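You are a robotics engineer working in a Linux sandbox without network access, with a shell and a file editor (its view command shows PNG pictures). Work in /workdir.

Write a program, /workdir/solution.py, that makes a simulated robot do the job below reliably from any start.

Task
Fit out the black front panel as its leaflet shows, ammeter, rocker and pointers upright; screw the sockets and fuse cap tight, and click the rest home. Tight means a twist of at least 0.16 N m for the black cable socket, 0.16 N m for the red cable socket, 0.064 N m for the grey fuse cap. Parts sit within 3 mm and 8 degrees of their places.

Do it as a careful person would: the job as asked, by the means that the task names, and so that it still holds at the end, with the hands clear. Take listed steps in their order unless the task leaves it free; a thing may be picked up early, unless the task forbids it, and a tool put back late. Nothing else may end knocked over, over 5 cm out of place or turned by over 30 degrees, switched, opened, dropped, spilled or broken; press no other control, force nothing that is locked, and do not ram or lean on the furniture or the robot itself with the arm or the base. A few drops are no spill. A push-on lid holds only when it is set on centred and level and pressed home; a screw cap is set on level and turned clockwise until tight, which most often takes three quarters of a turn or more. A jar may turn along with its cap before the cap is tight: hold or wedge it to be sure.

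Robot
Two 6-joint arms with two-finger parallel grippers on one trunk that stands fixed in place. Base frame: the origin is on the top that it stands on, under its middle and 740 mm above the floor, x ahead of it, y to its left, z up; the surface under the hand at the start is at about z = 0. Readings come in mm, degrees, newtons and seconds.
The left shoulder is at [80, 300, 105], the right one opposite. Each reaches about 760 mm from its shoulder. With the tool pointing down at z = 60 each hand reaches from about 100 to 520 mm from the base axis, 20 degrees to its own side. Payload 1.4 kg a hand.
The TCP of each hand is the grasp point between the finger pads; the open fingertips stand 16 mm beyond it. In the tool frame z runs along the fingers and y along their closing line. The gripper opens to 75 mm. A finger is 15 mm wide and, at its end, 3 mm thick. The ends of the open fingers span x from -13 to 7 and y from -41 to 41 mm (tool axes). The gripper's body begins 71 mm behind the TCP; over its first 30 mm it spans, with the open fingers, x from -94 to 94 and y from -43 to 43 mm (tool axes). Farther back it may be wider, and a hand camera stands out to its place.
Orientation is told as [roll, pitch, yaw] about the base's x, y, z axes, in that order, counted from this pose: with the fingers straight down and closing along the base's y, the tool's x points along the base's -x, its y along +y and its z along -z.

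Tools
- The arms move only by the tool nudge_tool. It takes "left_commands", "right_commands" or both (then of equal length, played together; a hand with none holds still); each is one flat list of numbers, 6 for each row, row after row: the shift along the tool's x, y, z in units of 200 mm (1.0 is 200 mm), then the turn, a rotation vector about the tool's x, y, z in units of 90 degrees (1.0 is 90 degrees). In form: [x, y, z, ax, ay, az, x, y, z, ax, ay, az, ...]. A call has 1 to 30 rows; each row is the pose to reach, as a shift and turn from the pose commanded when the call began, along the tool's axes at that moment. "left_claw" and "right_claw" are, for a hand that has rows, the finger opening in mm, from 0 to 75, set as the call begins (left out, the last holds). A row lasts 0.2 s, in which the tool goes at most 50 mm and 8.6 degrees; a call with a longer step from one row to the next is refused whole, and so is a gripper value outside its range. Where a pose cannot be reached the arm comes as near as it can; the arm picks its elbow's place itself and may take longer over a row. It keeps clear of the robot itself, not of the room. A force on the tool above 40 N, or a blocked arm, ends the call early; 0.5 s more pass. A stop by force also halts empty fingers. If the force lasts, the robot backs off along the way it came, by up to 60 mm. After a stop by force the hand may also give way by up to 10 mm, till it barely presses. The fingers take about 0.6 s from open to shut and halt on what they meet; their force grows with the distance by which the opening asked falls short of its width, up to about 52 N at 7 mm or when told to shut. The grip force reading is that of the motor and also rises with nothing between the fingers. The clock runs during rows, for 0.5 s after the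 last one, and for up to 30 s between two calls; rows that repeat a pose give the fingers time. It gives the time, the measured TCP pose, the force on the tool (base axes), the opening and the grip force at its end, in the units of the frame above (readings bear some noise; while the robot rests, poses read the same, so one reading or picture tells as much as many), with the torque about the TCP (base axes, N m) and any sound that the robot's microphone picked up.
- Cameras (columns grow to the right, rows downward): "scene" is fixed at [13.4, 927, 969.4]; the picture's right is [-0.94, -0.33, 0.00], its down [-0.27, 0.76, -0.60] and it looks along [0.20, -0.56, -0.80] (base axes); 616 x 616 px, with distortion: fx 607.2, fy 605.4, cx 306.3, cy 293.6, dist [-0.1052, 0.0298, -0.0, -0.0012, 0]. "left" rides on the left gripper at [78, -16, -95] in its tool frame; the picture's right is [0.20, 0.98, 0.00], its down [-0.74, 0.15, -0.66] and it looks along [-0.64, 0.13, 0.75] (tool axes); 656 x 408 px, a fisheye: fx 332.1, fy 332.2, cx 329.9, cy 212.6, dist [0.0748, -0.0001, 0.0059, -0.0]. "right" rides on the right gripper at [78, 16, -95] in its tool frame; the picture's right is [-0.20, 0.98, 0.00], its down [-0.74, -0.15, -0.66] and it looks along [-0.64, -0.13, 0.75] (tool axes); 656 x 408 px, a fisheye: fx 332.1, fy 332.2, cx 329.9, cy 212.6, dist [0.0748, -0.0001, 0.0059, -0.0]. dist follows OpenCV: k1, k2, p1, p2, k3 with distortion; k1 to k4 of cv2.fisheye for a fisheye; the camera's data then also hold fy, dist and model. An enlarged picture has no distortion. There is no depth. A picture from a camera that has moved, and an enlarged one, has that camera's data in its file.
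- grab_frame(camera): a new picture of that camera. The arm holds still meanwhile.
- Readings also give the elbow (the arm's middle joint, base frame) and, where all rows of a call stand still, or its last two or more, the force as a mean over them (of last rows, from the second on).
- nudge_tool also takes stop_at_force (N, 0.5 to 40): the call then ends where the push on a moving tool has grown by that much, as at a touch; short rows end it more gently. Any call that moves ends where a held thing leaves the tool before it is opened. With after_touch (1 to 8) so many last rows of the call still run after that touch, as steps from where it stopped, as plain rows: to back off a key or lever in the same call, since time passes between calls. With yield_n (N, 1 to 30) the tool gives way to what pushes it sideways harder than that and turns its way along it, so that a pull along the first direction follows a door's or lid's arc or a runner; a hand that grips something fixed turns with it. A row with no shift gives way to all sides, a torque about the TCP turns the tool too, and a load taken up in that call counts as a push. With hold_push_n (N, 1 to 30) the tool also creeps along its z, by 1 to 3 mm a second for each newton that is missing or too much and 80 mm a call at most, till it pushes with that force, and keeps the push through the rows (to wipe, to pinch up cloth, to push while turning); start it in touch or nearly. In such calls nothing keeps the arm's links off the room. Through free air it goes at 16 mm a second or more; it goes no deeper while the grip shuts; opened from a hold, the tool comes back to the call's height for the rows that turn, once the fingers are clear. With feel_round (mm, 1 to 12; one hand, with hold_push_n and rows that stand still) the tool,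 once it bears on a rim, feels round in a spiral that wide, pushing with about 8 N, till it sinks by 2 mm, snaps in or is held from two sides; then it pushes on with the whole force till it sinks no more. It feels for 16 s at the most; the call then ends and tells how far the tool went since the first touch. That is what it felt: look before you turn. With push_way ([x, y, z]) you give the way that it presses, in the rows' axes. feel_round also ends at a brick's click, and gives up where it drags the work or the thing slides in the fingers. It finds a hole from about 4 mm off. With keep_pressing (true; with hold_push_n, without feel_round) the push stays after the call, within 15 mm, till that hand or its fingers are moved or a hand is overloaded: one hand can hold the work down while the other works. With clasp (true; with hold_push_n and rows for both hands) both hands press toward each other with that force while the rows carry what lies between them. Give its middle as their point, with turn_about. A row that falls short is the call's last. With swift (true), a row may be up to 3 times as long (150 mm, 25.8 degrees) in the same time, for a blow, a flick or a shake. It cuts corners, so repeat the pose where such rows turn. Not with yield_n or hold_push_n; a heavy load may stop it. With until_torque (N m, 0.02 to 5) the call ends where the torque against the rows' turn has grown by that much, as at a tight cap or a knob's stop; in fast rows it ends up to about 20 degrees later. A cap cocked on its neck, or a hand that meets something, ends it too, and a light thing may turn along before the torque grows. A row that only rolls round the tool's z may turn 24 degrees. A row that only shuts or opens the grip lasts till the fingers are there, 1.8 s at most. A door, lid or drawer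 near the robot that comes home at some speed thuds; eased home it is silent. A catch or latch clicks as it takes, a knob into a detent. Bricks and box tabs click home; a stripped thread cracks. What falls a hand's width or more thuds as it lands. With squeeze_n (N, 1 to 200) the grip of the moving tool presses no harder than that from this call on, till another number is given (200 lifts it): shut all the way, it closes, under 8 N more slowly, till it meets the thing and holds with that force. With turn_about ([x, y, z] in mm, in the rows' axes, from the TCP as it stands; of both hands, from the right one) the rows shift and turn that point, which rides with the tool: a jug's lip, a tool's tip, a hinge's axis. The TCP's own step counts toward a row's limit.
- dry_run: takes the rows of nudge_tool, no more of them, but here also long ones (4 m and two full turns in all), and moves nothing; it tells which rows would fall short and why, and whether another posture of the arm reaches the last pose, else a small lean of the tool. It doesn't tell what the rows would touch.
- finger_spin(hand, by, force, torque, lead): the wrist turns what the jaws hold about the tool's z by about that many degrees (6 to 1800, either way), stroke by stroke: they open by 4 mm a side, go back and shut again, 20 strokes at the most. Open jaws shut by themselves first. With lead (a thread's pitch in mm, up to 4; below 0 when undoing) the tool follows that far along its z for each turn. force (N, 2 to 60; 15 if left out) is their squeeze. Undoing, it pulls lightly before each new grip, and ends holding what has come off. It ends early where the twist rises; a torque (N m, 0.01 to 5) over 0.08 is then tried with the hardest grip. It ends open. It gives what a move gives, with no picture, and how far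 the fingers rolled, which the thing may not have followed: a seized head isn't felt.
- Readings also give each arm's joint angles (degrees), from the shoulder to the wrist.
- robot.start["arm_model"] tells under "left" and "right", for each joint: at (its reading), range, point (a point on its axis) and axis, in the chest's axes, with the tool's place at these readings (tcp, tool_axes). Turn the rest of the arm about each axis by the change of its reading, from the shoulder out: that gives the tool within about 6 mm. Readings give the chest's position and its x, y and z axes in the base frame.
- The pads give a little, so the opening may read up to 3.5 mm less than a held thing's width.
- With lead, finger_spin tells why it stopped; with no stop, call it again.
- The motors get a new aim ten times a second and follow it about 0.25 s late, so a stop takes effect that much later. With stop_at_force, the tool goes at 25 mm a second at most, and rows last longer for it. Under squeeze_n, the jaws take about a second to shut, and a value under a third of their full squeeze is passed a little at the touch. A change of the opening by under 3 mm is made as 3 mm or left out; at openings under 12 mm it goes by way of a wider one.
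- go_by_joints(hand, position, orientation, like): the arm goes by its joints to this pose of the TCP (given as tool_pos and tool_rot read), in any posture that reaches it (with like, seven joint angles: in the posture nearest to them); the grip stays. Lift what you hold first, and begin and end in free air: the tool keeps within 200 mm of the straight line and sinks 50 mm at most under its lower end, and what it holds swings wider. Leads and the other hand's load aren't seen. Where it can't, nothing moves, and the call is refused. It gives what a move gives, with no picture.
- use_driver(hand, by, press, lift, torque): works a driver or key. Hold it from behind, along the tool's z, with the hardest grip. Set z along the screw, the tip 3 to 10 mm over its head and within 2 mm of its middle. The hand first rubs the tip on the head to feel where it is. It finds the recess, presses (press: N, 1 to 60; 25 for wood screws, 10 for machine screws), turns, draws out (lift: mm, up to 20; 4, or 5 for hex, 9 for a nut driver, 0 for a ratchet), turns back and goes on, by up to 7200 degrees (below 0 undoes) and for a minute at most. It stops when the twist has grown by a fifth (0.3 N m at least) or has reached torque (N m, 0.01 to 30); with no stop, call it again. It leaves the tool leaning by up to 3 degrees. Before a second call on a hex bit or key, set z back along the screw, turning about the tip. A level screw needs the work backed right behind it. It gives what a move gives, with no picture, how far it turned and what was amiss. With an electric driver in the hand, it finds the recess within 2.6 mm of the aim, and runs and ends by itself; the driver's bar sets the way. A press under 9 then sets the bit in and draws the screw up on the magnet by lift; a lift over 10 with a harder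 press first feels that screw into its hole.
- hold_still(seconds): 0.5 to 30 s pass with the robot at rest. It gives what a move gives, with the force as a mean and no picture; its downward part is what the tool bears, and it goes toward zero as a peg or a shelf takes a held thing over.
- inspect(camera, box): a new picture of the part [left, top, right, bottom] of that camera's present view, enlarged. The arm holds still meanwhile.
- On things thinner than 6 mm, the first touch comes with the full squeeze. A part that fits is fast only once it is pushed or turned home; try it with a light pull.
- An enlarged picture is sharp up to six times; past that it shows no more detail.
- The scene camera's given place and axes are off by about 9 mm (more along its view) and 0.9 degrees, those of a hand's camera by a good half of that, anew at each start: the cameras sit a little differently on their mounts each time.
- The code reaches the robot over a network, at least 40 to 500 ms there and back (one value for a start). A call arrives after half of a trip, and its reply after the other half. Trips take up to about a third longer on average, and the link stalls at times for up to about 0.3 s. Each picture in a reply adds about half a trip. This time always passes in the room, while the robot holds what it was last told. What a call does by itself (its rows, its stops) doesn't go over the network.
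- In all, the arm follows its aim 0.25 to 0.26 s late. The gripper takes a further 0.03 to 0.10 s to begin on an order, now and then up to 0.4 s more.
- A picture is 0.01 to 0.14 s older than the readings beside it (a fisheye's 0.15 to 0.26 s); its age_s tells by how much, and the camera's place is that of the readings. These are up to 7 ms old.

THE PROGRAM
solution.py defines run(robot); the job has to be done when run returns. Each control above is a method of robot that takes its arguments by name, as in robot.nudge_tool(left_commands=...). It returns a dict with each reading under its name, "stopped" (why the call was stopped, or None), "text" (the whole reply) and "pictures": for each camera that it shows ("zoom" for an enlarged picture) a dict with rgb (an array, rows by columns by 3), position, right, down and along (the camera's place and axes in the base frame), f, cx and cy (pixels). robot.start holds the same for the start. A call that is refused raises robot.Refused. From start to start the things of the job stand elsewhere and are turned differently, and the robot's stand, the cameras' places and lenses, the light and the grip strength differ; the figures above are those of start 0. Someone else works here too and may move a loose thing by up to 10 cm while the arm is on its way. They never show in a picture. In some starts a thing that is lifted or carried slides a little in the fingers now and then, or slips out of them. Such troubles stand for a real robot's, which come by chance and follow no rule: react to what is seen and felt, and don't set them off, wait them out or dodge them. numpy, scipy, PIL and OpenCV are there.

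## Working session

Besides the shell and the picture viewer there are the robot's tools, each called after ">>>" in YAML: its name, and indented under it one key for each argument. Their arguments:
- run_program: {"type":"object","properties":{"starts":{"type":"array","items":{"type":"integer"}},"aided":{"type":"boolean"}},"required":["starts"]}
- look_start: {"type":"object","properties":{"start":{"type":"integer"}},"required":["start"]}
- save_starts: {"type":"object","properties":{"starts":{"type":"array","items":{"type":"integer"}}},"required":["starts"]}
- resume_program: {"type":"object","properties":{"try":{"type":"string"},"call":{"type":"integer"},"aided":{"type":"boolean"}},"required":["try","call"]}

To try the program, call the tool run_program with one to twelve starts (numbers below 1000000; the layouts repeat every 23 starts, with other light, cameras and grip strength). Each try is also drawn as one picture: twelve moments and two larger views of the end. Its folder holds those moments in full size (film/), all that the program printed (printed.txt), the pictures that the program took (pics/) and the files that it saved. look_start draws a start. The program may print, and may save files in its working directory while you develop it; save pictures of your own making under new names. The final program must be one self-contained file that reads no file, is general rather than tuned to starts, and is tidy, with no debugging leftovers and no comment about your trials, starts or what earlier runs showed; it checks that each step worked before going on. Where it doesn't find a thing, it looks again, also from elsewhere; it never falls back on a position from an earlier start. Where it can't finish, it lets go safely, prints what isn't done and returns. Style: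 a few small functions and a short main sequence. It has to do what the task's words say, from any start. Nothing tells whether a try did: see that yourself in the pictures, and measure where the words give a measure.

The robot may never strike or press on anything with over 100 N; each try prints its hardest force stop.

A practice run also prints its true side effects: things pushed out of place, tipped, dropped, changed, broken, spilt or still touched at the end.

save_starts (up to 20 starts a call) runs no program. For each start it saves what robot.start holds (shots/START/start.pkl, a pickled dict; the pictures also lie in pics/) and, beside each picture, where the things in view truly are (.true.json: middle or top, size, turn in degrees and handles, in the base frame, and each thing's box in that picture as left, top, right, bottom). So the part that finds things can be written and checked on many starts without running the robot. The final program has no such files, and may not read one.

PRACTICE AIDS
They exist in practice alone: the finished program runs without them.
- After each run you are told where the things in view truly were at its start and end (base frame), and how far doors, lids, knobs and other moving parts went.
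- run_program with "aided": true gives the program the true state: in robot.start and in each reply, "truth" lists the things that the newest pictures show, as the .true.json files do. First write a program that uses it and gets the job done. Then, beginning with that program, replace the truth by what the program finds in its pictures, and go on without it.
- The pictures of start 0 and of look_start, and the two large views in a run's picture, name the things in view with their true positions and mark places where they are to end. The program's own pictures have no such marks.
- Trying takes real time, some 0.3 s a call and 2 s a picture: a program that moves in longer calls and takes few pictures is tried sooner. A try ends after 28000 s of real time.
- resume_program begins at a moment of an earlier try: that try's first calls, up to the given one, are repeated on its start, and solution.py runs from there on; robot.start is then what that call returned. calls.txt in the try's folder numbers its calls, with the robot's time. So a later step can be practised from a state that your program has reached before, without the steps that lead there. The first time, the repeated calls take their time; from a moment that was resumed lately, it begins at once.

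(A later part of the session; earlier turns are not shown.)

```bash
cd /workdir; cat dev/job.py dev/main.py dev/tail.py dev/e12.py
```

```text
# ---------------------------------------------------------------- handling the parts

FIRM, LOOSE = 40, 13  # squeezes: one that holds a part fast, one that lets it swing


class Fitting:
    """The work on one part, from the table to its seat."""

    def __init__(self, bench, part):
        self.bench, self.arm, self.part = bench, bench.arm, part
        self.held, self.seated, self.snaps = None, False, bench.arm.snaps
        self.misses = self.presses = self.steps = 0  # steps: those taken with the present hold
        self.home, self.fix = bench.seat(part), np.eye(4)  # fix: from the plan to what is seen at the seat

    @property
    def pose(self):
        return self.arm.pose @ self.held

    def take(self):
        arm, bench, part = self.arm, self.bench, self.part
        seen = bench.find(part)
        plan = Plan(bench, part)
        grasp = plan.choose(seen, self.misses)
        arm.travel(hover(grasp.tool), left_claw=grasp.opening)
        tool = bench.confirm(part) @ inv(seen) @ grasp.tool
        arm.move(tool @ shift(z=-22), 2.5)
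        arm.move(tool, 1.5)
        off = inv(arm.pose) @ tool
        note("grasp off", six(inv(off)))
        if part.slim and plan.askew(grasp.held) and plan.onward(grasp.held) < np.inf:
            self.pinch()
        else:
            arm.grip(0, squeeze_n=FIRM)
        self.held, self.steps = shift(off[0, 3], 0, off[2, 3]) @ grasp.held, 0
        arm.move(hover(tool))
        self.check()

    def pinch(self):
        """Shuts the fingers lightly; on a thin thing they often overshoot, and then try anew."""
        arm = self.arm
        for attempt in range(5):
            if attempt:
                arm.grip(arm.width + 8)
            arm.grip(0, squeeze_n=LOOSE)
            if arm.heed(arm.robot.hold_still(seconds=1))["left_grip_force"] < 1.5 * LOOSE:
                break

    def check(self, swings=(0, -14, 14)):
        """Measures how the part lies in the fingers, between which it may have slid or swung."""
        arm, part = self.arm, self.part
        if arm.width < 4:
            raise Mishap(f"the {part.name} is not in the hand")
        view, fits = arm.look(part.middle(self.pose), 60), []
        for swing, out in product(swings, (0, 5)):
            start = arm.pose @ shift(z=out) @ swung(self.held, swing)
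            pose, support = fit(view, part.shape, start, (2, 2, 2, 2, 4, 2), arm.pose, (3, 2, 1.3, 0.8, 0.5, 0.4))
            fits.append((support + 0.04 * (not fits), pose))
        support, pose = max(fits, key=lambda pair: pair[0])
        pose = oriented(view, part, pose)
        note("in hand", six(inv(self.pose) @ pose), support, "lean", lean_of(inv(arm.pose) @ pose), "pad", apply(inv(pose) @ arm.pose, (0, 0, PAD)))
        show(view, part.shape, pose, part)
        if support > 0.25:
            self.held = inv(arm.pose) @ pose

    def let_go(self):
        """Eases any push, opens the fingers and draws them back."""
        arm = self.arm
        arm.slide(arm.pose)
        arm.grip(arm.width + 12)
        self.held = None
        arm.move(hover(arm.pose))

    def put_down(self):
        arm = self.arm
        _, tool, rest = Plan(self.bench, self.part).stopover(self.held)
        if tool is None:
            raise Mishap(f"there is no room to set the {self.part.name} down")
        arm.travel(shift(z=20) @ tool)
        arm.move(shift(z=7) @ tool, 2)
        arm.slide(shift(z=-4) @ tool)
        note("down off", six(inv(tool) @ arm.pose), "at", self.part.middle(rest), rest[2, 2])
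        self.bench.places[self.part] = rest
        self.let_go()

    def fold(self, wall):
        """Swings a slim part in line with the fingers, by the panel's lower edge as a lever."""
        arm, lean = self.arm, lean_of(self.held)
        outside, under, risen, beside = folding(self.part, wall, lean)
        arm.travel(shift(z=15) @ outside)
        arm.move(outside, 1.5)
        push = wall[:3, :3] * min(4 + 0.6 * arm.reply["left_grip_force"], 16)
        arm.slide(under, pushing(risen, risen[:3, 3], push @ (-0.15, 0, 0.45)))
        for _ in range(4):
            lag = (risen - arm.pose)[2, 3]
            if lag > 3:
                arm.slide(shift(z=min(lag, 10)) @ arm.aim)
        note("half", apply(inv(wall) @ arm.pose, (0, 0, PAD)), np.degrees(np.arcsin(-arm.pose[2, 0])), arm.reply["left_grip_force"])
        arm.slide(pushing(beside, beside[:3, 3], push @ (-1, 0, 0)))
        note("folded", apply(inv(wall) @ arm.pose, (0, 0, PAD)), np.degrees(np.arcsin(-arm.pose[2, 0])))
        arm.slide(shift(*25 * wall[:3, 0]) @ beside, step=12)
        arm.grip(0, squeeze_n=FIRM)
        self.held = swung(self.held, -lean)
        self.check((0, *range(-24, 40, 7)))

    def bring(self, plan):
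        """Holds the part over its seat, and measures both from there."""
        arm, bench, part = self.arm, self.bench, self.part
        _, home = plan.dock(self.held)
        arm.travel(shift(z=part.travel + 14) @ home @ inv(self.held))
        self.check()
        view = arm.look()
        view.screen(part.shape, self.pose)
        panel, support = fit(view, PANEL, bench.panel, (2, 2, 2, 0.5, 0.5, 0.5), reaches=(3, 2, 1.5, 1, 0.5, 0.5))
        note("local", apply(inv(bench.panel) @ panel, part.seat) - part.seat, six(inv(bench.panel) @ panel)[3:], support)
        self.fix = panel @ inv(bench.panel)
        self.home = self.fix @ home

    def enter(self, plan):
        """Dips one edge of the part in, draws it to the wall, rights it and lets it sink."""
        arm, part, rim = self.arm, self.part, shift(z=self.part.travel) @ self.home
        angle = plan.dip(self.home, self.held, 137 * self.misses)
        way = (rim @ turn(z=angle))[:3, 0] * (-1 if part.cup else 1)
        aside, pull = (5.0, 4.0) if part.square else (1.0, 1.8) if part.cup else (2.0, 1.8)

        def at(out, up, tilt=0, twist=0, down=0, drag=0):
            pose = shift(*way * out) @ shift(z=up) @ rim @ turn(z=twist) @ tipped(angle, tilt)
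            return pushing(pose @ inv(self.held), pose[:3, 3], (0, 0, -down) - drag * way)

        def height():
            return (self.pose - rim)[2, 3]

        arm.move(at(aside, 9, part.dip), 1.0)
        note("above", angle, six(inv(rim) @ self.pose))
        arm.slide(at(aside, -5, part.dip))
        note("dipped", angle, six(inv(rim) @ self.pose))
        up = height()
        arm.slide(at(aside, up, part.dip, down=2.5), at(0, up, part.dip, down=2.5, drag=pull),
                  at(0, up - 2, down=3, drag=pull),
                  *(at(0, up - 3, -1, twist, 3.5, 0.7 * pull) for twist in (2.5, -2.5, 0)))
        note("wiggled", angle, six(inv(rim) @ self.pose))
        for _ in range(4):
            up = height()
            arm.slide(*(at(0, up - 3, 0, twist, 4) for twist in (1.5, -1.5, 0)))
            note("sunk", angle, six(inv(rim) @ self.pose))
            if up - height() < 2 or height() < 4 - part.travel:
                break
        arm.slide(at(0, height(), down=1))
        note("eased", angle, six(inv(rim) @ self.pose))
        if height() > -part.travel / 2 or norm((self.pose - rim)[:2, 3]) > 4:
            arm.slide(shift(z=12 - height()) @ arm.pose)
            raise Mishap(f"the {part.name} did not go in")
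        self.seated = True
        self.bench.places.pop(part, None)
        self.let_go()

    def press(self):
        """Presses the part with the shut fingers, harder each time; tells whether it is home."""
        arm, tool = self.arm, self.fix @ Plan(self.bench, self.part).press(self.presses)
        top = apply(self.home, (0, 0, self.part.height))
        self.presses += 1
        arm.travel(shift(z=22) @ tool, left_claw=0)
        arm.move(shift(z=12) @ tool, 1.5)
        arm.slide(shift(z=-6) @ tool)
        note("touch", six(inv(tool) @ arm.pose))
        touch, forces = shift(z=(arm.pose - tool)[2, 3]) @ tool, [2]
        for force in (20, 27, 34):
            forces = [*np.arange(forces[-1], force, 1.5), force, force]
            arm.follow([pushing(touch, top, (0, 0, -f)) for f in forces], True)
            note("pressed", force, six(inv(tool) @ arm.pose))
            if arm.snaps > self.snaps:
                break
        arm.follow([pushing(touch, top, (0, 0, -f)) for f in np.arange(force, 0, -5)] + [shift(z=12) @ touch], True)
        arm.move(hover(tool))
        return arm.snaps > self.snaps or not self.part.catch and self.sits()

    def screw(self):
        """Turns the part clockwise, stroke by stroke; tells whether it got tight."""
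        arm, part, opening = self.arm, self.part, self.part.widths[0] + 14
        arc = [self.fix @ T for T in Plan(self.bench, part).arc(opening)]
        note("arc", len(arc))
        arm.travel(hover(arc[0]), left_claw=opening)
        arm.move(arc[0] @ shift(z=-18), 2)
        for _ in range(160 // len(arc) + 2):
            arm.move(arc[0], 1.5)
            arm.grip(0, squeeze_n=FIRM)
            if abs(arm.width - part.widths[0]) > 4:
                break
            stiff = arm.follow([pushing(T, T[:3, 3], (0, 0, -4)) for T in arc], True, until_torque=1.2 * part.twist)
            k = np.argmax(np.array(arc)[:, :, 0] @ arm.pose[:, 0])
            note("stroke", k, stiff, six(inv(arc[k]) @ arm.pose))
            if stiff and k < len(arc) - 2 and self.snug():
                self.let_go()
                return True
            arm.slide(arm.pose)
            arm.grip(opening)
            arm.follow(arc[k::-1])
        self.let_go()
        return False

    def snug(self):
        """Turns on in small steps; tells whether the twist rose clear of the asked one and of friction."""
        arm, start = self.arm, self.arm.pose
        arm.grip(0, squeeze_n=200)
        for angle in np.arange(3, 26, 1.5):
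            arm.follow([pushing(start @ turn(z=angle), start[:3, 3], (0, 0, -4))] * 2, True)
            if arm.reply["left_torque"][2] > 1.6 * self.part.twist + 0.16:
                note("snug", angle, six(inv(start) @ arm.pose)[5], arm.reply["left_torque"][2])
                return True
        return False

    def sits(self):
        """Looks whether the part is in its seat."""
        arm, part = self.arm, self.part
        arm.travel(gaze(part.middle(self.home), 190), left_claw=75)
        view = arm.look(part.middle(self.home), 50)
        view.screens.append((PANEL, self.fix @ self.bench.panel))
        pose, support = fit(view, part.shape, self.home, (1, 1, 3, 2, 2, 3), reaches=(3, 2, 1, 0.5, 0.4))
        note("seen", six(inv(self.home) @ pose), support)
        show(view, part.shape, pose, part)
        return support > 0.3

    def advance(self):
        """Takes the next step; tells whether the part is home and fast."""
        part = self.part
        if self.seated:
            if self.screw() if part.twist else self.press():
                return True
            self.seated = self.sits()
            raise Mishap(f"the {part.name} is not fast")
        if self.held is None:
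            self.take()
        plan = Plan(self.bench, part)
        self.steps += 1
        if self.steps > 4 or plan.onward(self.held) >= plan.stopover(self.held)[0]:
            self.put_down()
        elif plan.askew(self.held):
            self.fold(plan.wall(self.held)[1])
        else:
            self.bring(plan)
            if not plan.askew(self.held):
                self.enter(plan)
        return False

    def recover(self):
        """Gets the hand clear after a mishap, and notes whether it still holds the part."""
        arm = self.arm
        self.misses += 1
        if self.seated:
            self.held = None
            arm.grip(arm.width + 12)
        arm.follow([shift(z=up) @ arm.pose for up in (10, 25, 25, 25)])
        if self.held is not None and arm.width < 4:
            self.bench.places[self.part] = self.part.resting(*self.part.middle(self.pose)[:2], 0, (0, 0))
            self.held = None

    def complete(self):
        """Works the part home, trying again after each mishap; tells whether it got there."""
        for _ in range(25):
            try:
                if self.advance():
                    self.bench.loose.remove(self.part)
                    return True
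            except Mishap as mishap:
                note("MISHAP", mishap)
                print(f"{self.part.name}: {mishap}")
                with suppress(Mishap):
                    self.recover()
                if self.misses > 6 or isinstance(mishap, Lost):
                    break
        if self.held is not None:
            with suppress(Mishap):
                self.put_down()
        return False
def run(robot):
    arm, left = Arm(robot), PARTS
    try:
        bench = Bench(arm, find_panel(arm))
        bench.survey()
        left = bench.loose
        while left and Fitting(bench, left[0]).complete():
            pass
        arm.travel(downward(FOOT + (240, 0, 70), 0), left_claw=75)
    except Mishap as mishap:
        print(f"Stopped: {mishap}")
    print("Not fitted: " + ", ".join(part.name for part in left) if left else "The panel is fitted out.")
import pickle, time
np.set_printoptions(precision=2, suppress=True, linewidth=200)
LOG = open('log.txt', 'w'); RECS = []; CALLS = []; T0 = time.time()
def note(*a):
    print(f'[{time.time()-T0:5.0f}]', *[round(float(x), 2) if isinstance(x, (float, np.floating)) else x for x in a], file=LOG, flush=True)
def extra(r): return ' / '.join(l for l in r['text'].split('\n') if l and not l.startswith(('left_', 'right_', 'chest', 'clock', 'left joints allow', 'right joints allow')))
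class Spy:
    def __init__(s, robot): s.robot = robot; s.start = robot.start; s.Refused = robot.Refused; s.n = 0
    def __getattr__(s, name):
        def f(**k):
            r = getattr(s.robot, name)(**k); s.n += 1
            CALLS.append((s.n, name, k, {a: b for a, b in r.items() if a != 'pictures'})); pickle.dump(CALLS, open('calls.pkl', 'wb'))
            o = {a: b for a, b in k.items() if a not in ('left_commands', 'camera', 'hand')}
            if name in ('inspect', 'grab_frame'): note(f'#{s.n}', name)
            elif name == 'dry_run': note(f'#{s.n}', name, r['text'][:150])
            else: note(f'#{s.n}', name[:6], len(k.get('left_commands', [])) // 6, o or '', 't', r['clock'], r['left_tool_pos'], 'F', r['left_ft_force'], 'Tz', r['left_torque'][2], 'w', r['left_width'], r['left_grip_force'], extra(r))
            return r
        return f
_look = Arm.look
def look(self, *a, **k):
    v = _look(self, *a, **k)
    RECS.append(dict(n=self.robot.n, lens={k: x for k, x in v.lens.items() if k != 'rgb'}, camera=v.camera, pose=self.pose, read=self.read, width=self.width, errors=self.errors, tag=getattr(self, 'tag', '')))
    pickle.dump(RECS, open('recs.pkl', 'wb'))
    return v
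Arm.look = look
def truths(robot):
    t = robot.start['truth']
    if isinstance(t, dict): t = [x for v in t.values() for x in (v['things'] if isinstance(v, dict) else v)]
    return {x['name']: x for x in t}
SHOWN = [0]
def show(view, shape, pose, part, more=()):
    im = view.lens['rgb']; u = view.pixels(apply(pose, shape.corners)); c = (u.min(0) + u.max(0)) / 2
    h = max(np.ptp(u, axis=0).max() * 0.85, 30); s = 150 / h
    M = np.array([[s, 0, 150 - s * c[0]], [0, s, 150 - s * c[1]]])
    im = cv2.warpAffine(im, M, (300, 300), flags=cv2.INTER_CUBIC)
    for sh, T in [(shape, pose), *more]:
        for p in view.edges(sh, T)[1]: cv2.circle(im, tuple(np.round((M[:, :2] @ p + M[:, 2]) * 16).astype(int)), 10, (255, 0, 255), -1, cv2.LINE_AA, 4)
    SHOWN[0] += 1
    cv2.imwrite(f"s{RECS[-1]['n']:03d}_{part.name.replace(' ', '')}.png", np.ascontiguousarray(im[..., ::-1]))
def keep(bench, **more):
    ix = PARTS.index
    pickle.dump(dict(panel=bench.panel, errors=bench.arm.errors, sightings=bench.arm.sightings, loose=[ix(p) for p in bench.loose],
                     places={ix(p): T for p, T in bench.places.items()}, clutter=bench.things, leaflet=bench.leaflet, guesses=[(a, ix(p), T) for a, p, T in bench.guesses], **more), open(f'state{bench.arm.robot.n:03d}.pkl', 'wb'))
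def restore(robot, blob):
    import base64
    d = pickle.loads(base64.b64decode(blob)); arm = Arm.__new__(Arm)
    arm.snaps = 0; arm.robot, arm.errors, arm.sightings = robot, d['errors'], d['sightings']; arm.heed(robot.start)
    arm.lens = robot.grab_frame(camera='left')['pictures']['left']; arm.mount = inv(arm.read) @ read_camera(arm.lens)
    bench = Bench(arm, d['panel']); bench.loose = [PARTS[i] for i in d['loose']]
    bench.places = {PARTS[i]: T for i, T in d['places'].items()}; bench.things = d['clutter']; bench.more = d; bench.leaflet = d['leaflet']; arm.snaps = 0
    bench.guesses = [(a, PARTS[i], T) for a, i, T in d.get('guesses', [])]
    return bench
import traceback
def job(bench, parts):
    for part in parts:
        note('=====', part.name); keep(bench); w = Fitting(bench, part)
        try:
            ok = w.complete()
            note('DONE' if ok else 'FAILED', part.name, w.misses)
            if ok and part.mark: w.sits()
        except Exception: note('CRASH', traceback.format_exc()[-700:].replace('\n', ' ')); ok = False; bench.arm.grip(60)
        if not ok: bench.loose.remove(part)
def run(robot):
    robot = Spy(robot); arm = Arm(robot)
    panel = find_panel(arm); note('PANEL', six(panel), arm.errors)
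    bench = Bench(arm, panel); bench.survey(); keep(bench)
    job(bench, list(PARTS))
    arm.travel(downward(FOOT + (240, 0, 70), 0), left_claw=75)
```

```bash
cd /workdir; cat dev/plan.py dev/bench.py
```

```text
# ---------------------------------------------------------------- room for the hand

PAD = 12.0  # the point of the pads that takes a part lies this far beyond the TCP


def skin(*solids, step):
    """Points all over the faces of convex solids."""
    points = [weights @ solid[face] for solid in solids for face in ConvexHull(solid).simplices
              for n in [int(np.ptp(solid[face], axis=0).max() / step) + 1]
              for weights in [np.array([(i, j, n - i - j) for i in range(n + 1)
                                        for j in range(n + 1 - i)]) / n]]
    points = np.vstack(points)
    return points[np.unique((points / step * 1.5).round(), axis=0, return_index=True)[1]]


FINGER_SKIN = np.vstack([FINGERS[1].corners] + [
    skin(points, step=step) for (_, points), step in zip(FINGERS[1].solids, (3, 6, 9, 12))])
BODY_SKIN = skin(block(112, 92, -135, -68, -42), block(36, 40, -122, -84, 78, -17),
                 block(60, 30, -130, -95, 35, -17), step=14)
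WRIST_SKIN = skin(block(150, 76, -40, 92, 40), step=25)


def hand_points(T, q, opening):
    """Points all over the hand; those away from the fingertips are lowered, for a margin."""
    finger = FINGER_SKIN + (0, opening / 2, 0)
    hand = np.vstack([finger, finger * (1, -1, 1), BODY_SKIN])
    hand = apply(T, hand) - np.outer(ramp(hand[:, 2], 0, -50), (0, 0, 5))
    return np.vstack([hand, apply(links(q)[3], WRIST_SKIN)])


class Relief:
    """The heights of all that stands on the table, save one part, tightly and with room to spare."""

    CORNER = np.array([-200, -300])

    def __init__(self, bench, part):
        self.offsets = bench.arm.errors[:6]
        things = [(FIXTURE, bench.panel), (STAND, np.eye(4))]
        things += [(p.shape, bench.seat(p)) for p in PARTS if p not in bench.loose]
        things += [(p.shape, pose) for p, pose in bench.places.items() if p is not part]
        solids = [apply(pose, points) for shape, pose in things for _, points in shape.solids]
        cells = np.moveaxis(np.mgrid[:1100, :1300, :1], 0, -1)[:, :, 0] + (*self.CORNER, 0)
        heights = np.float32(leaflet_heights(cells, bench.panel, bench.leaflet))
        self.tight = cv2.dilate(self.add(heights, solids), np.ones((3, 3)))
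        clutter = [lathe((40, 0), (40, 18)) + place for place in bench.things]
        self.roomy = cv2.dilate(self.add(heights, clutter), np.ones((13, 13)))

    def add(self, heights, solids):
        drawn = np.zeros_like(heights)
        for points in sorted(solids, key=lambda points: points[:, 2].max()):
            outline = cv2.convexHull(np.int32(points[:, 1::-1] - self.CORNER[::-1] + 0.5))
            cv2.fillConvexPoly(drawn, outline, points[:, 2].max())
        return np.maximum(heights, drawn, out=heights)

    def cells(self, points):
        return tuple(np.clip(points[:, :2] - self.CORNER + 0.5, 0, 1099).astype(int).T)

    def cost(self, T, opening):
        """How awkward a tool pose is; infinite where the hand cannot be."""
        q = joints_for(T)
        slack = slack_of(q - self.offsets)
        if slack < 2.5 or q[2] < 15:
            return np.inf
        points = hand_points(T, q, opening)
        cells = self.cells(points)
        if (points[:, 2] - self.tight[cells]).min() < 0.5:
            return np.inf
        crowded = np.mean(points[:, 2] < self.roomy[cells] + 3)
        foot = norm(points - FOOT * (1, 1, 0) - np.outer(np.minimum(points[:, 2], 100), (0, 0, 1)), axis=1).min()
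        return 30 * crowded ** 0.5 + max(85 - foot, 0) ** 2 / 40 + 15 / slack + 30 / q[2] if foot > 45 else np.inf

    def clear_spots(self, panel):
        """The four roomiest places on the panel's part of the table, in easy reach."""
        spots = np.array([apply(panel, (x, y, -PANEL_TOP))
                          for x in range(-280, 111, 15) for y in range(-300, 201, 15)])
        out = norm(spots[:, :2] - FOOT[:2], axis=1)
        spots = spots[(spots[:, 0] > 100) & (out > 180) & (out < 400) & (norm(spots, axis=1) > 190)]
        room = cv2.distanceTransform(np.uint8(self.roomy == 0), cv2.DIST_L2, 3)[self.cells(spots)]
        for _ in range(4):
            spot, most = spots[room.argmax()], room.max()
            room[norm(spots - spot, axis=1) < 70] = 0
            if most > 24:
                yield spot


# ---------------------------------------------------------------- choosing the way of a part


@dataclass(eq=False)
class Grasp:
    tool: np.ndarray     # the tool's pose on the table
    held: np.ndarray     # the part's pose in the tool, once the fingers have squared it
    opening: float
    cost: float


def hover(T):
    return shift(z=20) @ T @ shift(z=-25)


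def hold(height, spin=0, lean=0):
    """A part's pose in the tool, with the pads on its axis at a height."""
    return inv(downward((0, 0, height), spin, lean) @ shift(z=-PAD))


def lean_of(held):
    """How far a held part's foot points toward the camera's side."""
    return heading(-held[[2, 0], 2])


def swung(held, angle):
    """A hold after the part has swung between the pads."""
    return shift(z=PAD) @ turn(y=angle) @ shift(z=-PAD) @ held


def tipped(angle, tilt):
    """A tilt that lifts the side that lies in the direction of an angle."""
    return turn(z=angle) @ turn(y=-tilt) @ turn(z=-angle)


def folding(part, wall, lean):
    """The tool's poses that put a slim part's foot under the panel's edge, rise and end on the panel's side."""
    tilt = max(lean - 88, 0)
    low = min(20 + part.grip * np.cos(np.radians(lean - tilt)), 45)
    stages = ((part.grip + 10, low, tilt), (part.grip - 8, low, tilt), (0.7 * part.grip, 45, 0),
              (7, 46, 3 * (part.widths[0] - 12)))
    return [wall @ downward((out, 0, up), 0, tilt) @ shift(z=-PAD) for out, up, tilt in stages]


class Plan:
    """The ways to take one part and bring it home, among all that stands on the table."""

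    def __init__(self, bench, part):
        self.arm, self.part, self.panel, self.seat = bench.arm, part, bench.panel, bench.seat(part)
        self.relief, self.known = Relief(bench, part), {}
        self.skin = skin(*(points for _, points in part.shape.solids), step=3)
        self.spots = list(self.relief.clear_spots(bench.panel))

    def once(self, work, T):
        """The result of some work for a pose, kept for poses that differ only by a symmetry."""
        key = work, (T[:3, 2 * (not self.part.mark):].round(2) + 0).tobytes()
            self.known[key] = work(T)

    def grasps(self, pose, leans, place, skew=0, up=0):
        """The grasps of the part at a pose by a place on it, leaning from that place's z by given angles.

        With skew the fingers come turned and straighten the part; up takes it that much higher."""
        part, pad = self.part, (pose @ place)[:3, 3]
        skewed = shift(*pad) @ turn(z=skew) @ shift(*-pad) @ pose
        for spin in range(0, 360, 90 if part.square or place[2, 2] < 0.5 else 15):
            for lean in leans if abs((pose @ place @ turn(z=spin))[2, 1]) < 0.3 else ():
                tool = shift(z=up) @ skewed @ place @ inv(hold(0, spin, lean))
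                if tool[2, 2] < -0.62:
                    cost, opening = self.room(tool, pose)
                    if cost < np.inf:
                        cost += 0.3 * abs(skew) + 1.5 * up + 7 * np.arccos(min(-tool[2, 2], 1)) + 15 * abs(tool[2, 1])
                        yield Grasp(tool, inv(tool) @ skewed, opening, cost)

    def room(self, tool, pose):
        """The cost and the opening with which the fingers can get round the part at a pose."""
        x, y, z = apply(inv(tool) @ pose, self.skin).T
        between = (z < 17) & (x < 9) & (x > 0.88 * z - 21)
        width = 2 * abs(y[between]).max(initial=0)
        if width > 70 or z[between].min(initial=16) > 10:
            return np.inf, 0
        best = np.inf, 0
        for spare in (4, 8, 14):
            opening = min(width + spare, 75)
            cost = self.relief.cost(tool, opening) + 24 / spare
            if cost == np.inf:
                break
            best = min(best, (cost, opening))
        return best if best[0] < np.inf and self.relief.cost(hover(tool), best[1]) < np.inf else (np.inf, 0)

    def dock(self, held):
        """The cost of the best way to bring the part home in a hold, and its pose there."""
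        part, ways = self.part, []
        for yaw in range(0, 1 if part.mark else 360, 15):
            pose = self.seat @ turn(z=yaw)
            ways.append((max(self.relief.cost(shift(z=up) @ pose @ inv(held), max(part.widths) + 8)
                             for up in (3, part.travel + 10)), pose))
        return min(ways, key=lambda way: way[0])

    def wall(self, held):
        """The cost and the frame of the best place on the panel's sides for swinging the part down."""
        walls = [self.panel @ upright(x, 95 * side, 90 * side, -PANEL_TOP)
                 for side in (1, -1) for x in range(-60, 61, 30)]
        ways = [(max(self.relief.cost(T, 12) for T in folding(self.part, wall, lean_of(held))[:3]), wall)
                for wall in walls]
        return min(ways, key=lambda way: way[0])

    def askew(self, held):
        return abs(lean_of(held)) > self.part.lean + 8

    def onward(self, held):
        """The cost of going home from a hold without setting the part down."""
        part = self.part
        if norm(apply(inv(held), (0, 0, PAD)) - (0, 0, part.grip)) > (5.5 if part.slim else 7):
            return np.inf
        if not self.askew(held):
            return self.dock(held)[0]
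        if part.slim and 0 < lean_of(held) < 103:
            return self.wall(held)[0] + self.once(self.onward, hold(part.grip))
        return np.inf

    def direct(self, pose):
        """The cost and the grasp of each way to fit the part from a pose without setting it down."""
        part = self.part
        leans = range(-part.lean, 1 + (95 if part.slim else part.lean), 5)
        return [(grasp.cost + self.once(self.onward, grasp.held), grasp)
                for grasp in self.grasps(pose, leans, shift(z=part.grip))]

    def prospect(self, pose):
        """The cost still to come for the part lying at a pose."""
        costs = [cost for cost, _ in self.direct(pose)]
        if pose[2, 2] < 0.9 and not self.part.slim:
            grasps = self.grasps(pose, range(-55, 56, 5), shift(z=self.part.grip))
            costs += [20 + grasp.cost for grasp in grasps]
        return min([90, *costs])

    def stopover(self, held):
        """The cost of the best way to set the part down, the tool's pose there and the part's."""
        part, ways = self.part, [(np.inf, None, None)]
        side = max(max(tilt) for tilt in part.rests if max(tilt) < 180)

        def landed(spot, yaw, tilt):
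            T = downward((0, 0, 0), heading(spot - FOOT) + yaw, tilt) @ held
            return shift(*spot[:2] - part.middle(T)[:2], -apply(T, part.shape.corners)[:, 2].min()) @ T

        for rest in (0, side, -side):
            tilt = wrap(lean_of(held) - rest) if abs(held[1, 2]) < 0.7 else 0
            short = np.sign(tilt) * np.clip(abs(tilt) - 33, 0, 12)  # it tips the rest of the way
            for spot, yaw in product(self.spots, range(-120, 121, 30)) if abs(tilt) < 62 else ():
                tool = landed(spot, yaw, tilt - short) @ inv(held)
                cost = self.relief.cost(shift(z=5) @ tool, max(part.widths) + 14) + abs(tilt) / 12 + abs(short) / 3
                cost += 30 * (part.slim and not rest)
                if cost < min(way[0] for way in ways):
                    pose = landed(spot, yaw, tilt)
                    outlook = part.resting(*spot[:2], *plain_rest(part, pose, abs(rest)))
                    ways.append((cost + 5 + self.once(self.prospect, outlook), tool, pose))
        return min(ways, key=lambda way: way[0])

    def detours(self, pose):
        """The cost and the grasp of each way to take the part from a pose and set it down elsewhere."""
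        part, lying = self.part, pose[2, 2] < 0.9
        middle = shift(z=part.height / 2)
        places = [(0, shift(z=part.grip)), (6, middle)]
        if lying and part.slim:
            places += [(10, shift(z=4)), (8, middle @ turn(x=90))]
        skews = (0, -15, 15, -30, 30, -45, 45) if part.square or lying else (0,)
        ups = (0, 4, 8) if part.square or not lying else (0,)
        ways = [(extra + grasp.cost, grasp) for (extra, place), skew, up in product(places, skews, ups)
                for grasp in self.grasps(pose, range(-180, 180, 5 if skew == up == 0 else 10), place, skew, up)]
        return [(cost + self.once(self.stopover, grasp.held)[0], grasp)
                for cost, grasp in sorted(ways, key=lambda way: way[0])[:100]]

    def choose(self, pose, doubt):
        """The best grasp of the part at a pose; doubt stirs the ranking, for a new try."""
        stir, ways = np.random.default_rng(doubt), []
        for limit, more in ((22, self.direct), (np.inf, self.detours)):
            ways = sorted(ways + more(pose), key=lambda way: way[0] + 2 * doubt * stir.random())
            for cost, grasp in ways:
                if cost < limit and self.arm.can_reach(hover(grasp.tool), grasp.tool):
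                    note("plan", cost, grasp.cost, "lean", lean_of(grasp.held), "tilt", np.degrees(np.arcsin(-grasp.tool[2, 0])), "pad", apply(inv(grasp.held), (0, 0, PAD)), "open", grasp.opening, "direct" if self.onward(grasp.held) < np.inf else "detour")
                    return grasp
        raise Mishap(f"there is no room to take the {self.part.name}")

    def dip(self, home, held, wish):
        """The direction near a wished one, in the part's frame, in which its foot is tipped up."""
        part, rim = self.part, shift(z=self.part.travel) @ home
        return min(range(45, 360, 90) if part.square else range(0, 360, 30),
                   key=lambda angle: abs(wrap(angle - wish)) / 30 + self.relief.cost(
                       rim @ tipped(angle, part.dip) @ inv(held), max(part.widths)))

    def press(self, doubt):
        """The pose of the shut fingers on top of the part in its seat; doubt passes over the best."""
        top = apply(self.seat, (0, 0, self.part.height))
        poses = [downward(top, heading(top - FOOT) + yaw, lean) @ shift(-1.2 - np.clip(lean / 2, -4, 4), 0, -16)
                 for lean in (0, 5, 10, 15, 20, 25, -10) for yaw in (0, 45, -45, 90, -90)]
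        poses.sort(key=lambda T: 8 * np.arccos(min(-T[2, 2], 1)) + self.relief.cost(shift(z=20) @ T, 0)
                   + 20 / max(slack_of(joints_for(pushing(T, top, (0, 0, -35)))), 0.1))
        return next((T for T in poses[doubt:] if self.arm.can_reach(T, pushing(T, top, (0, 0, -35)))), poses[0])

    def arc(self, opening):
        """The tool's poses, clockwise, through the widest turn that it can give the part in its seat."""
        pad = apply(self.seat, (0, 0, self.part.grip + 2))
        poses = [downward(pad, heading(pad - FOOT) - yaw) @ shift(z=-PAD) for yaw in range(-112, 113, 8)]
        arcs = groupby(poses, lambda T: self.relief.cost(T, opening) < np.inf and self.arm.can_reach(T))
        return max((list(arc) for free, arc in arcs if free), key=len, default=poses[-5:])


def plain_rest(part, pose, tilt):
    """The yaw, in steps of 15 degrees, and the tilt of a resting pose like the given one."""
    if tilt == 0:
        return 15 * round(heading(pose[:, 0]) / 15) % 90 * part.square, (0, 0)
    tilt = (tilt, 0) if part.square and abs(pose[2, 1]) > 0.7 else (0, tilt)
    return 15 * round((heading(pose[:, 2]) - heading(turn(*tilt)[:, 2])) / 15) % 360, tilt
# ---------------------------------------------------------------- the loose parts on the table

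FLAT = np.eye(3)[:2]
ON_TABLE = (4, 4, 0.7, 1, 1, 10)
TABLE = np.stack(np.meshgrid(np.arange(20, 700, 4.0), np.arange(-180, 820, 4.0), 12.0,
                             indexing="ij"), -1)[:, :, 0]
# Bearing and range from the arm's foot, then the stance of the look.
SURVEY = [(-50, 200, 280, -5), (-42, 420, 350, 10), (-15, 470, 350, 10), (15, 260, 330, 0, -20, 90),
          (45, 430, 350, 10), (65, 220, 280, -5), (0, 170, 280, -5)]
VANTAGES = [(0, 0, 0), (0, 0, 45), (0, 0, -45), (0, 18, 0), (0, -18, 0), (0, 0, 90), (0, 0, -90),
            (-15, 0, 0), (-15, 0, 60), (-15, 0, -60)]
LEAFLET_SLOPE = 1.95


def outlooks(panel, swing):
    """The tool poses for a survey: over the open table, and along the panel's two sides."""
    poses = [gaze(apply(upright(*FOOT[:2], bearing + swing), (out, 0, 0)), *stance)
             for bearing, out, *stance in SURVEY]
    for place, side in ((3, -1), (5, 1)):
        target = apply(panel, (30, 140 * side, -PANEL_TOP))
        poses.insert(place, gaze(target, 300, 0, 0, swing - 12 * side - heading(target - FOOT)))
    return poses


def find_leaflet(views, panel):
    """The middle of the foot of the white leaflet behind the panel, from the light inside its rim."""
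    rim = [(up / LEAFLET_SLOPE, 210 * side, up, 0, -side, 0) for side in (1, -1) for up in range(6, 150, 6)]
    rim += [(0, y, 0, 0.46, 0, 0.89) for y in range(-200, 201, 16)]
    edge, inward = np.hsplit(np.array(rim), 2)
    poses = [panel @ upright(*place, -PANEL_TOP)
             for place in product(range(129, 170, 3), range(-60, 121, 3), range(-4, 5))]
    points = np.array([apply(T, np.vstack([edge + 3 * inward, edge - 3 * inward])) for T in poses])
    score = 0
    for view in views:
        u = view.pixels(points)
        inside, outside = np.hsplit(np.log((view.sample(u).min(2) + 5) / view.table.min()), 2)
        seen = np.minimum(*np.hsplit(view.sample(u, view.clear), 2))
        score += (seen * ramp(inside, -0.4, -0.1) * np.clip(inside - outside, -0.05, 0.15)).sum(1)
    return poses[np.argmax(score)]


def leaflet_heights(points, panel, leaflet):
    """How high the panel's leaflet, and that of the next station, stand over places on the table."""
    ours, theirs = (apply(inv(T), points) for T in (leaflet, panel @ shift(160, -575)))
    return np.maximum(*(np.clip(LEAFLET_SLOPE * (p[..., 0] + 6), 0, 270) * (abs(p[..., 1]) < 215)
                        for p in (ours, theirs)))


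def things_in(views, panel, leaflet):
    """The places on the table where most views show something other than its plain top."""
    busy = []
    for view in views:
        image = np.sqrt(view.rgb / view.table + 0.05)
        size = int(view.lens["f"] / 16) | 1
        plain = cv2.medianBlur(np.uint8(np.clip(image * 150, 0, 255)), 2 * size + 1) / 150
        odd = np.float32(ramp(norm(image - plain, axis=2), 0.05, 0.3)) * view.clear
        odd, u = cv2.GaussianBlur(odd, (0, 0), size / 7), view.pixels(TABLE)
        seen = (norm(TABLE - view.camera[:3, 3], axis=2) < 520) & (view.sample(u, view.clear) > 0.9)
        busy.append(np.ma.masked_where(~seen, view.sample(u, odd)))
    busy = np.ma.median(np.ma.stack(busy), 0).filled(0)
    x, y, _ = np.moveaxis(apply(inv(panel), TABLE), -1, 0)
    busy[(abs(x) < 133) & (abs(y) < 117) | (leaflet_heights(TABLE, panel, leaflet) > 0)] = 0
    busy = cv2.GaussianBlur(busy, (0, 0), 1.5)
    return TABLE[(busy == cv2.dilate(busy, np.ones((7, 7)))) & (busy > 0.05)]


def best_match(patch, shape, poses, axes=FLAT, reach=25):
    return max((patch.match(shape, pose, axes, reach) for pose in poses), key=lambda pair: pair[0])


def identify(views, place, parts, wanted):
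    """For each part, how well it suits the thing at a place, and its pose there."""
    def worth(view):
        rings = view.pixels(place + lathe((12, 0), (40, 0)))[None]
        return view.scale(shift(*place)) * (view.sample(rings, view.clear).mean() - 0.3)

    patches = [Patch(view, place, 72) for view in sorted(views, key=worth)[:-4:-1] if worth(view) > 0]
    shown = {hue for hue in HUES for patch in patches if patch.colours[hue].sum() > 20}
    for part in parts if patches else ():
        if part.name.split()[0] in HUES.keys() - shown:
            continue
        for tilt in part.rests if part is wanted else part.rests[:part.usual]:
            poses = part.lies(*place[:2], tilt)
            score, pose = best_match(patches[0], part.shape, poses, reach=max(25, part.shape.radius))
            scores = [patch.match(part.shape, pose, FLAT, 6)[0] for patch in patches[1:]]
            yield np.mean([score, *scores]), part, oriented(patches[0].view, part, pose)


def oriented(view, part, pose):
    """The pose, turned about the part's own axis to where its mark shows best."""
    if not part.mark or pose[2, 2] < 0.4:
        return pose
    step = 90 * len(set(part.widths)) if part.square else 1
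    poses = [pose @ turn(z=angle) for angle in range(0, 360, step)]
    light, dark = (view.sample(view.pixels(np.array([apply(T, points) for T in poses]))).min(2).mean(1)
                   for points in part.mark)
    pose = poses[np.argmax(light - dark)]
    return pose if part.square else pose @ turn(z=slant(view, pose, np.array(part.mark[0])))


def slant(view, pose, pointer):
    """The angle between the white line of a pointer and the points that should lie along it."""
    across = np.linspace(-4, 4, 41)
    light = view.sample(view.pixels(apply(pose, pointer[:, None] + np.outer(across, (0, 1, 0))))).min(2)
    light = ramp((light - light.min(1)[:, None]) / (np.ptp(light, axis=1)[:, None] + 1), 0.3, 0.7) + 1e-6
    slope = np.polyfit(pointer[:, 0], light @ across / light.sum(1), 1)[0]
    return np.clip(np.degrees(slope), -15, 15)


class Bench:
    """What is known of the table: the panel, the leaflet, the parts still loose and other things."""

    def __init__(self, arm, panel):
        self.arm, self.panel, self.leaflet = arm, panel, None
        self.loose, self.places, self.things, self.guesses = list(PARTS), {}, [], []
        arm.fence = panel[0, 3] + 115

    def look(self, *aim):
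        view = self.arm.look(*aim)
        view.screen(FIXTURE, self.panel)
        view.cover(STAND, np.eye(4))
        view.screens.append((SHOULDER, np.eye(4)))
        return view

    def seat(self, part):
        return self.panel @ shift(*part.seat)

    def hides(self, eye, points):
        """For each point, whether the panel or the rack stands between it and an eye."""
        back = inv(self.panel)
        return FIXTURE.hits(apply(back, eye), apply(back, points)).min(0) < 1

    def possible(self, match):
        """Whether a match puts its part on the open table."""
        middle = match[1].middle(match[2]) * (1, 1, 0)
        return not self.hides(middle + (0, 0, 99), [middle + (0, 0, 1)]).any()

    def survey(self, wanted=None, swing=0):
        """Looks over the whole table and notes which part each thing on it may be."""
        views = []
        for pose in outlooks(self.panel, swing):
            self.arm.travel(pose, left_claw=0)
            views.append(self.look())
        self.leaflet = find_leaflet(views, self.panel)
        note("leaflet", six(inv(self.panel) @ self.leaflet))
        self.things, self.places = things_in(views, self.panel, self.leaflet), {}
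        ours = [place for place in self.things if apply(inv(self.panel), place)[1] > -385]
        self.guesses = [match for place in ours for match in identify(views, place, self.loose, wanted)
                        if self.possible(match)]
        self.assign()

    def assign(self):
        """Gives each loose part that has no place the best of the guesses left."""
        for score, part, pose in sorted(self.guesses, key=lambda match: -match[0]):
            taken = [p.middle(T) for p, T in self.places.items()]
            free = all(norm(part.middle(pose) - place) > 22 for place in taken)
            if score > 0.13 and free and part in self.loose and part not in self.places:
                self.places[part] = pose
                note("guess", part.name, score, part.middle(pose), pose[2, 2], heading(pose[:, 0]))
        taken = [p.middle(T) for p, T in self.places.items()]
        self.things = [place for place in self.things if all(norm(place - p) > 48 for p in taken)]

    def vantage(self, part, attempt):
        """The tool pose from which a part shows best; each new attempt passes over one more."""
        pose, relief = self.places[part], Relief(self, part)
        corners = apply(pose, part.shape.corners * (1.3, 1.3, 1)) + (0, 0, 2)

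        def cost(T):
            eye = apply(T, CAMERA)
            hidden = self.hides(eye, corners) | (SHOULDER.hits(eye, corners).min(0) < 1)
            return min(relief.cost(T, 75), 99) + 8 * (1 + T[2, 2]) + abs(T[2, 1]) + 40 * hidden.mean()

        poses = sorted((gaze(part.middle(pose), 230, *stance) for stance in VANTAGES), key=cost)
        return next(filter(self.arm.can_reach, poses[attempt:] + poses[:attempt]), poses[0])

    def measure(self, part, attempt):
        """Takes a close look at a part; where it is not, that place is given up."""
        self.arm.travel(self.vantage(part, attempt), left_claw=75)
        place = part.middle(self.places.pop(part))
        self.guesses = [(score, p, T) for score, p, T in self.guesses
                        if p is not part or norm(p.middle(T) - place) > 25]
        view = self.look(place, 60)
        found = list(filter(self.possible, identify([view], place, self.loose, part)))
        note("measure", part.name, [(p.name, round(float(s), 2)) for s, p, _ in sorted(found, key=lambda m: -m[0])[:3]])
        least = max([0.21, *(0.85 * score for score, _, _ in found)])
        starts = [shift(*part.middle(pose)) @ turn(z=yaw) @ shift(*-part.middle(pose)) @ pose
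                  for score, seen, pose in found if seen is part and score > least for yaw in (0, -6, 6)]
        pose, support = max([(None, 0), *(fit(view, part.shape, start, ON_TABLE) for start in starts)],
                            key=lambda pair: pair[1])
        if support > 0.25:
            self.places[part] = oriented(view, part, pose)
            note("  at", apply(inv(self.panel), part.middle(pose)), "low", apply(pose, part.shape.corners)[:, 2].min(), "tilt", pose[2, 2], "yaw", heading(self.places[part][:, 0]), support)
            show(view, part.shape, self.places[part], part)
        return part in self.places

    def confirm(self, part):
        """The pose of a part, seen from just over it if it shows; it must not have moved much."""
        pose = self.places[part]
        view = self.look(part.middle(pose), 60)
        note("shows", view.shows(apply(pose, part.shape.corners)).mean())
        if view.shows(apply(pose, part.shape.corners)).mean() < 0.45:
            return pose
        score, pose = Patch(view, part.middle(pose), 72).match(part.shape, pose, FLAT, 12)
        pose, support = fit(view, part.shape, pose, ON_TABLE)
        note("confirm", part.middle(pose) - part.middle(self.places[part]), six(inv(self.places[part]) @ pose)[3:], score, support)
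        show(view, part.shape, pose, part)
        if score < 0.15 or support < 0.2:
            raise Mishap(f"the {part.name} is not where it was")
        self.places[part] = pose
        return pose

    def find(self, part):
        """Looks at the places where a part may be, and over the whole table when they run out."""
        for attempt, swing in enumerate((None, 0, 12, -12)):
            if swing is not None:
                self.survey(part, swing)
            for _ in range(3):
                if part in self.places and self.measure(part, attempt):
                    return self.places[part]
                self.assign()
        raise Lost(f"the {part.name} is not to be found")
```

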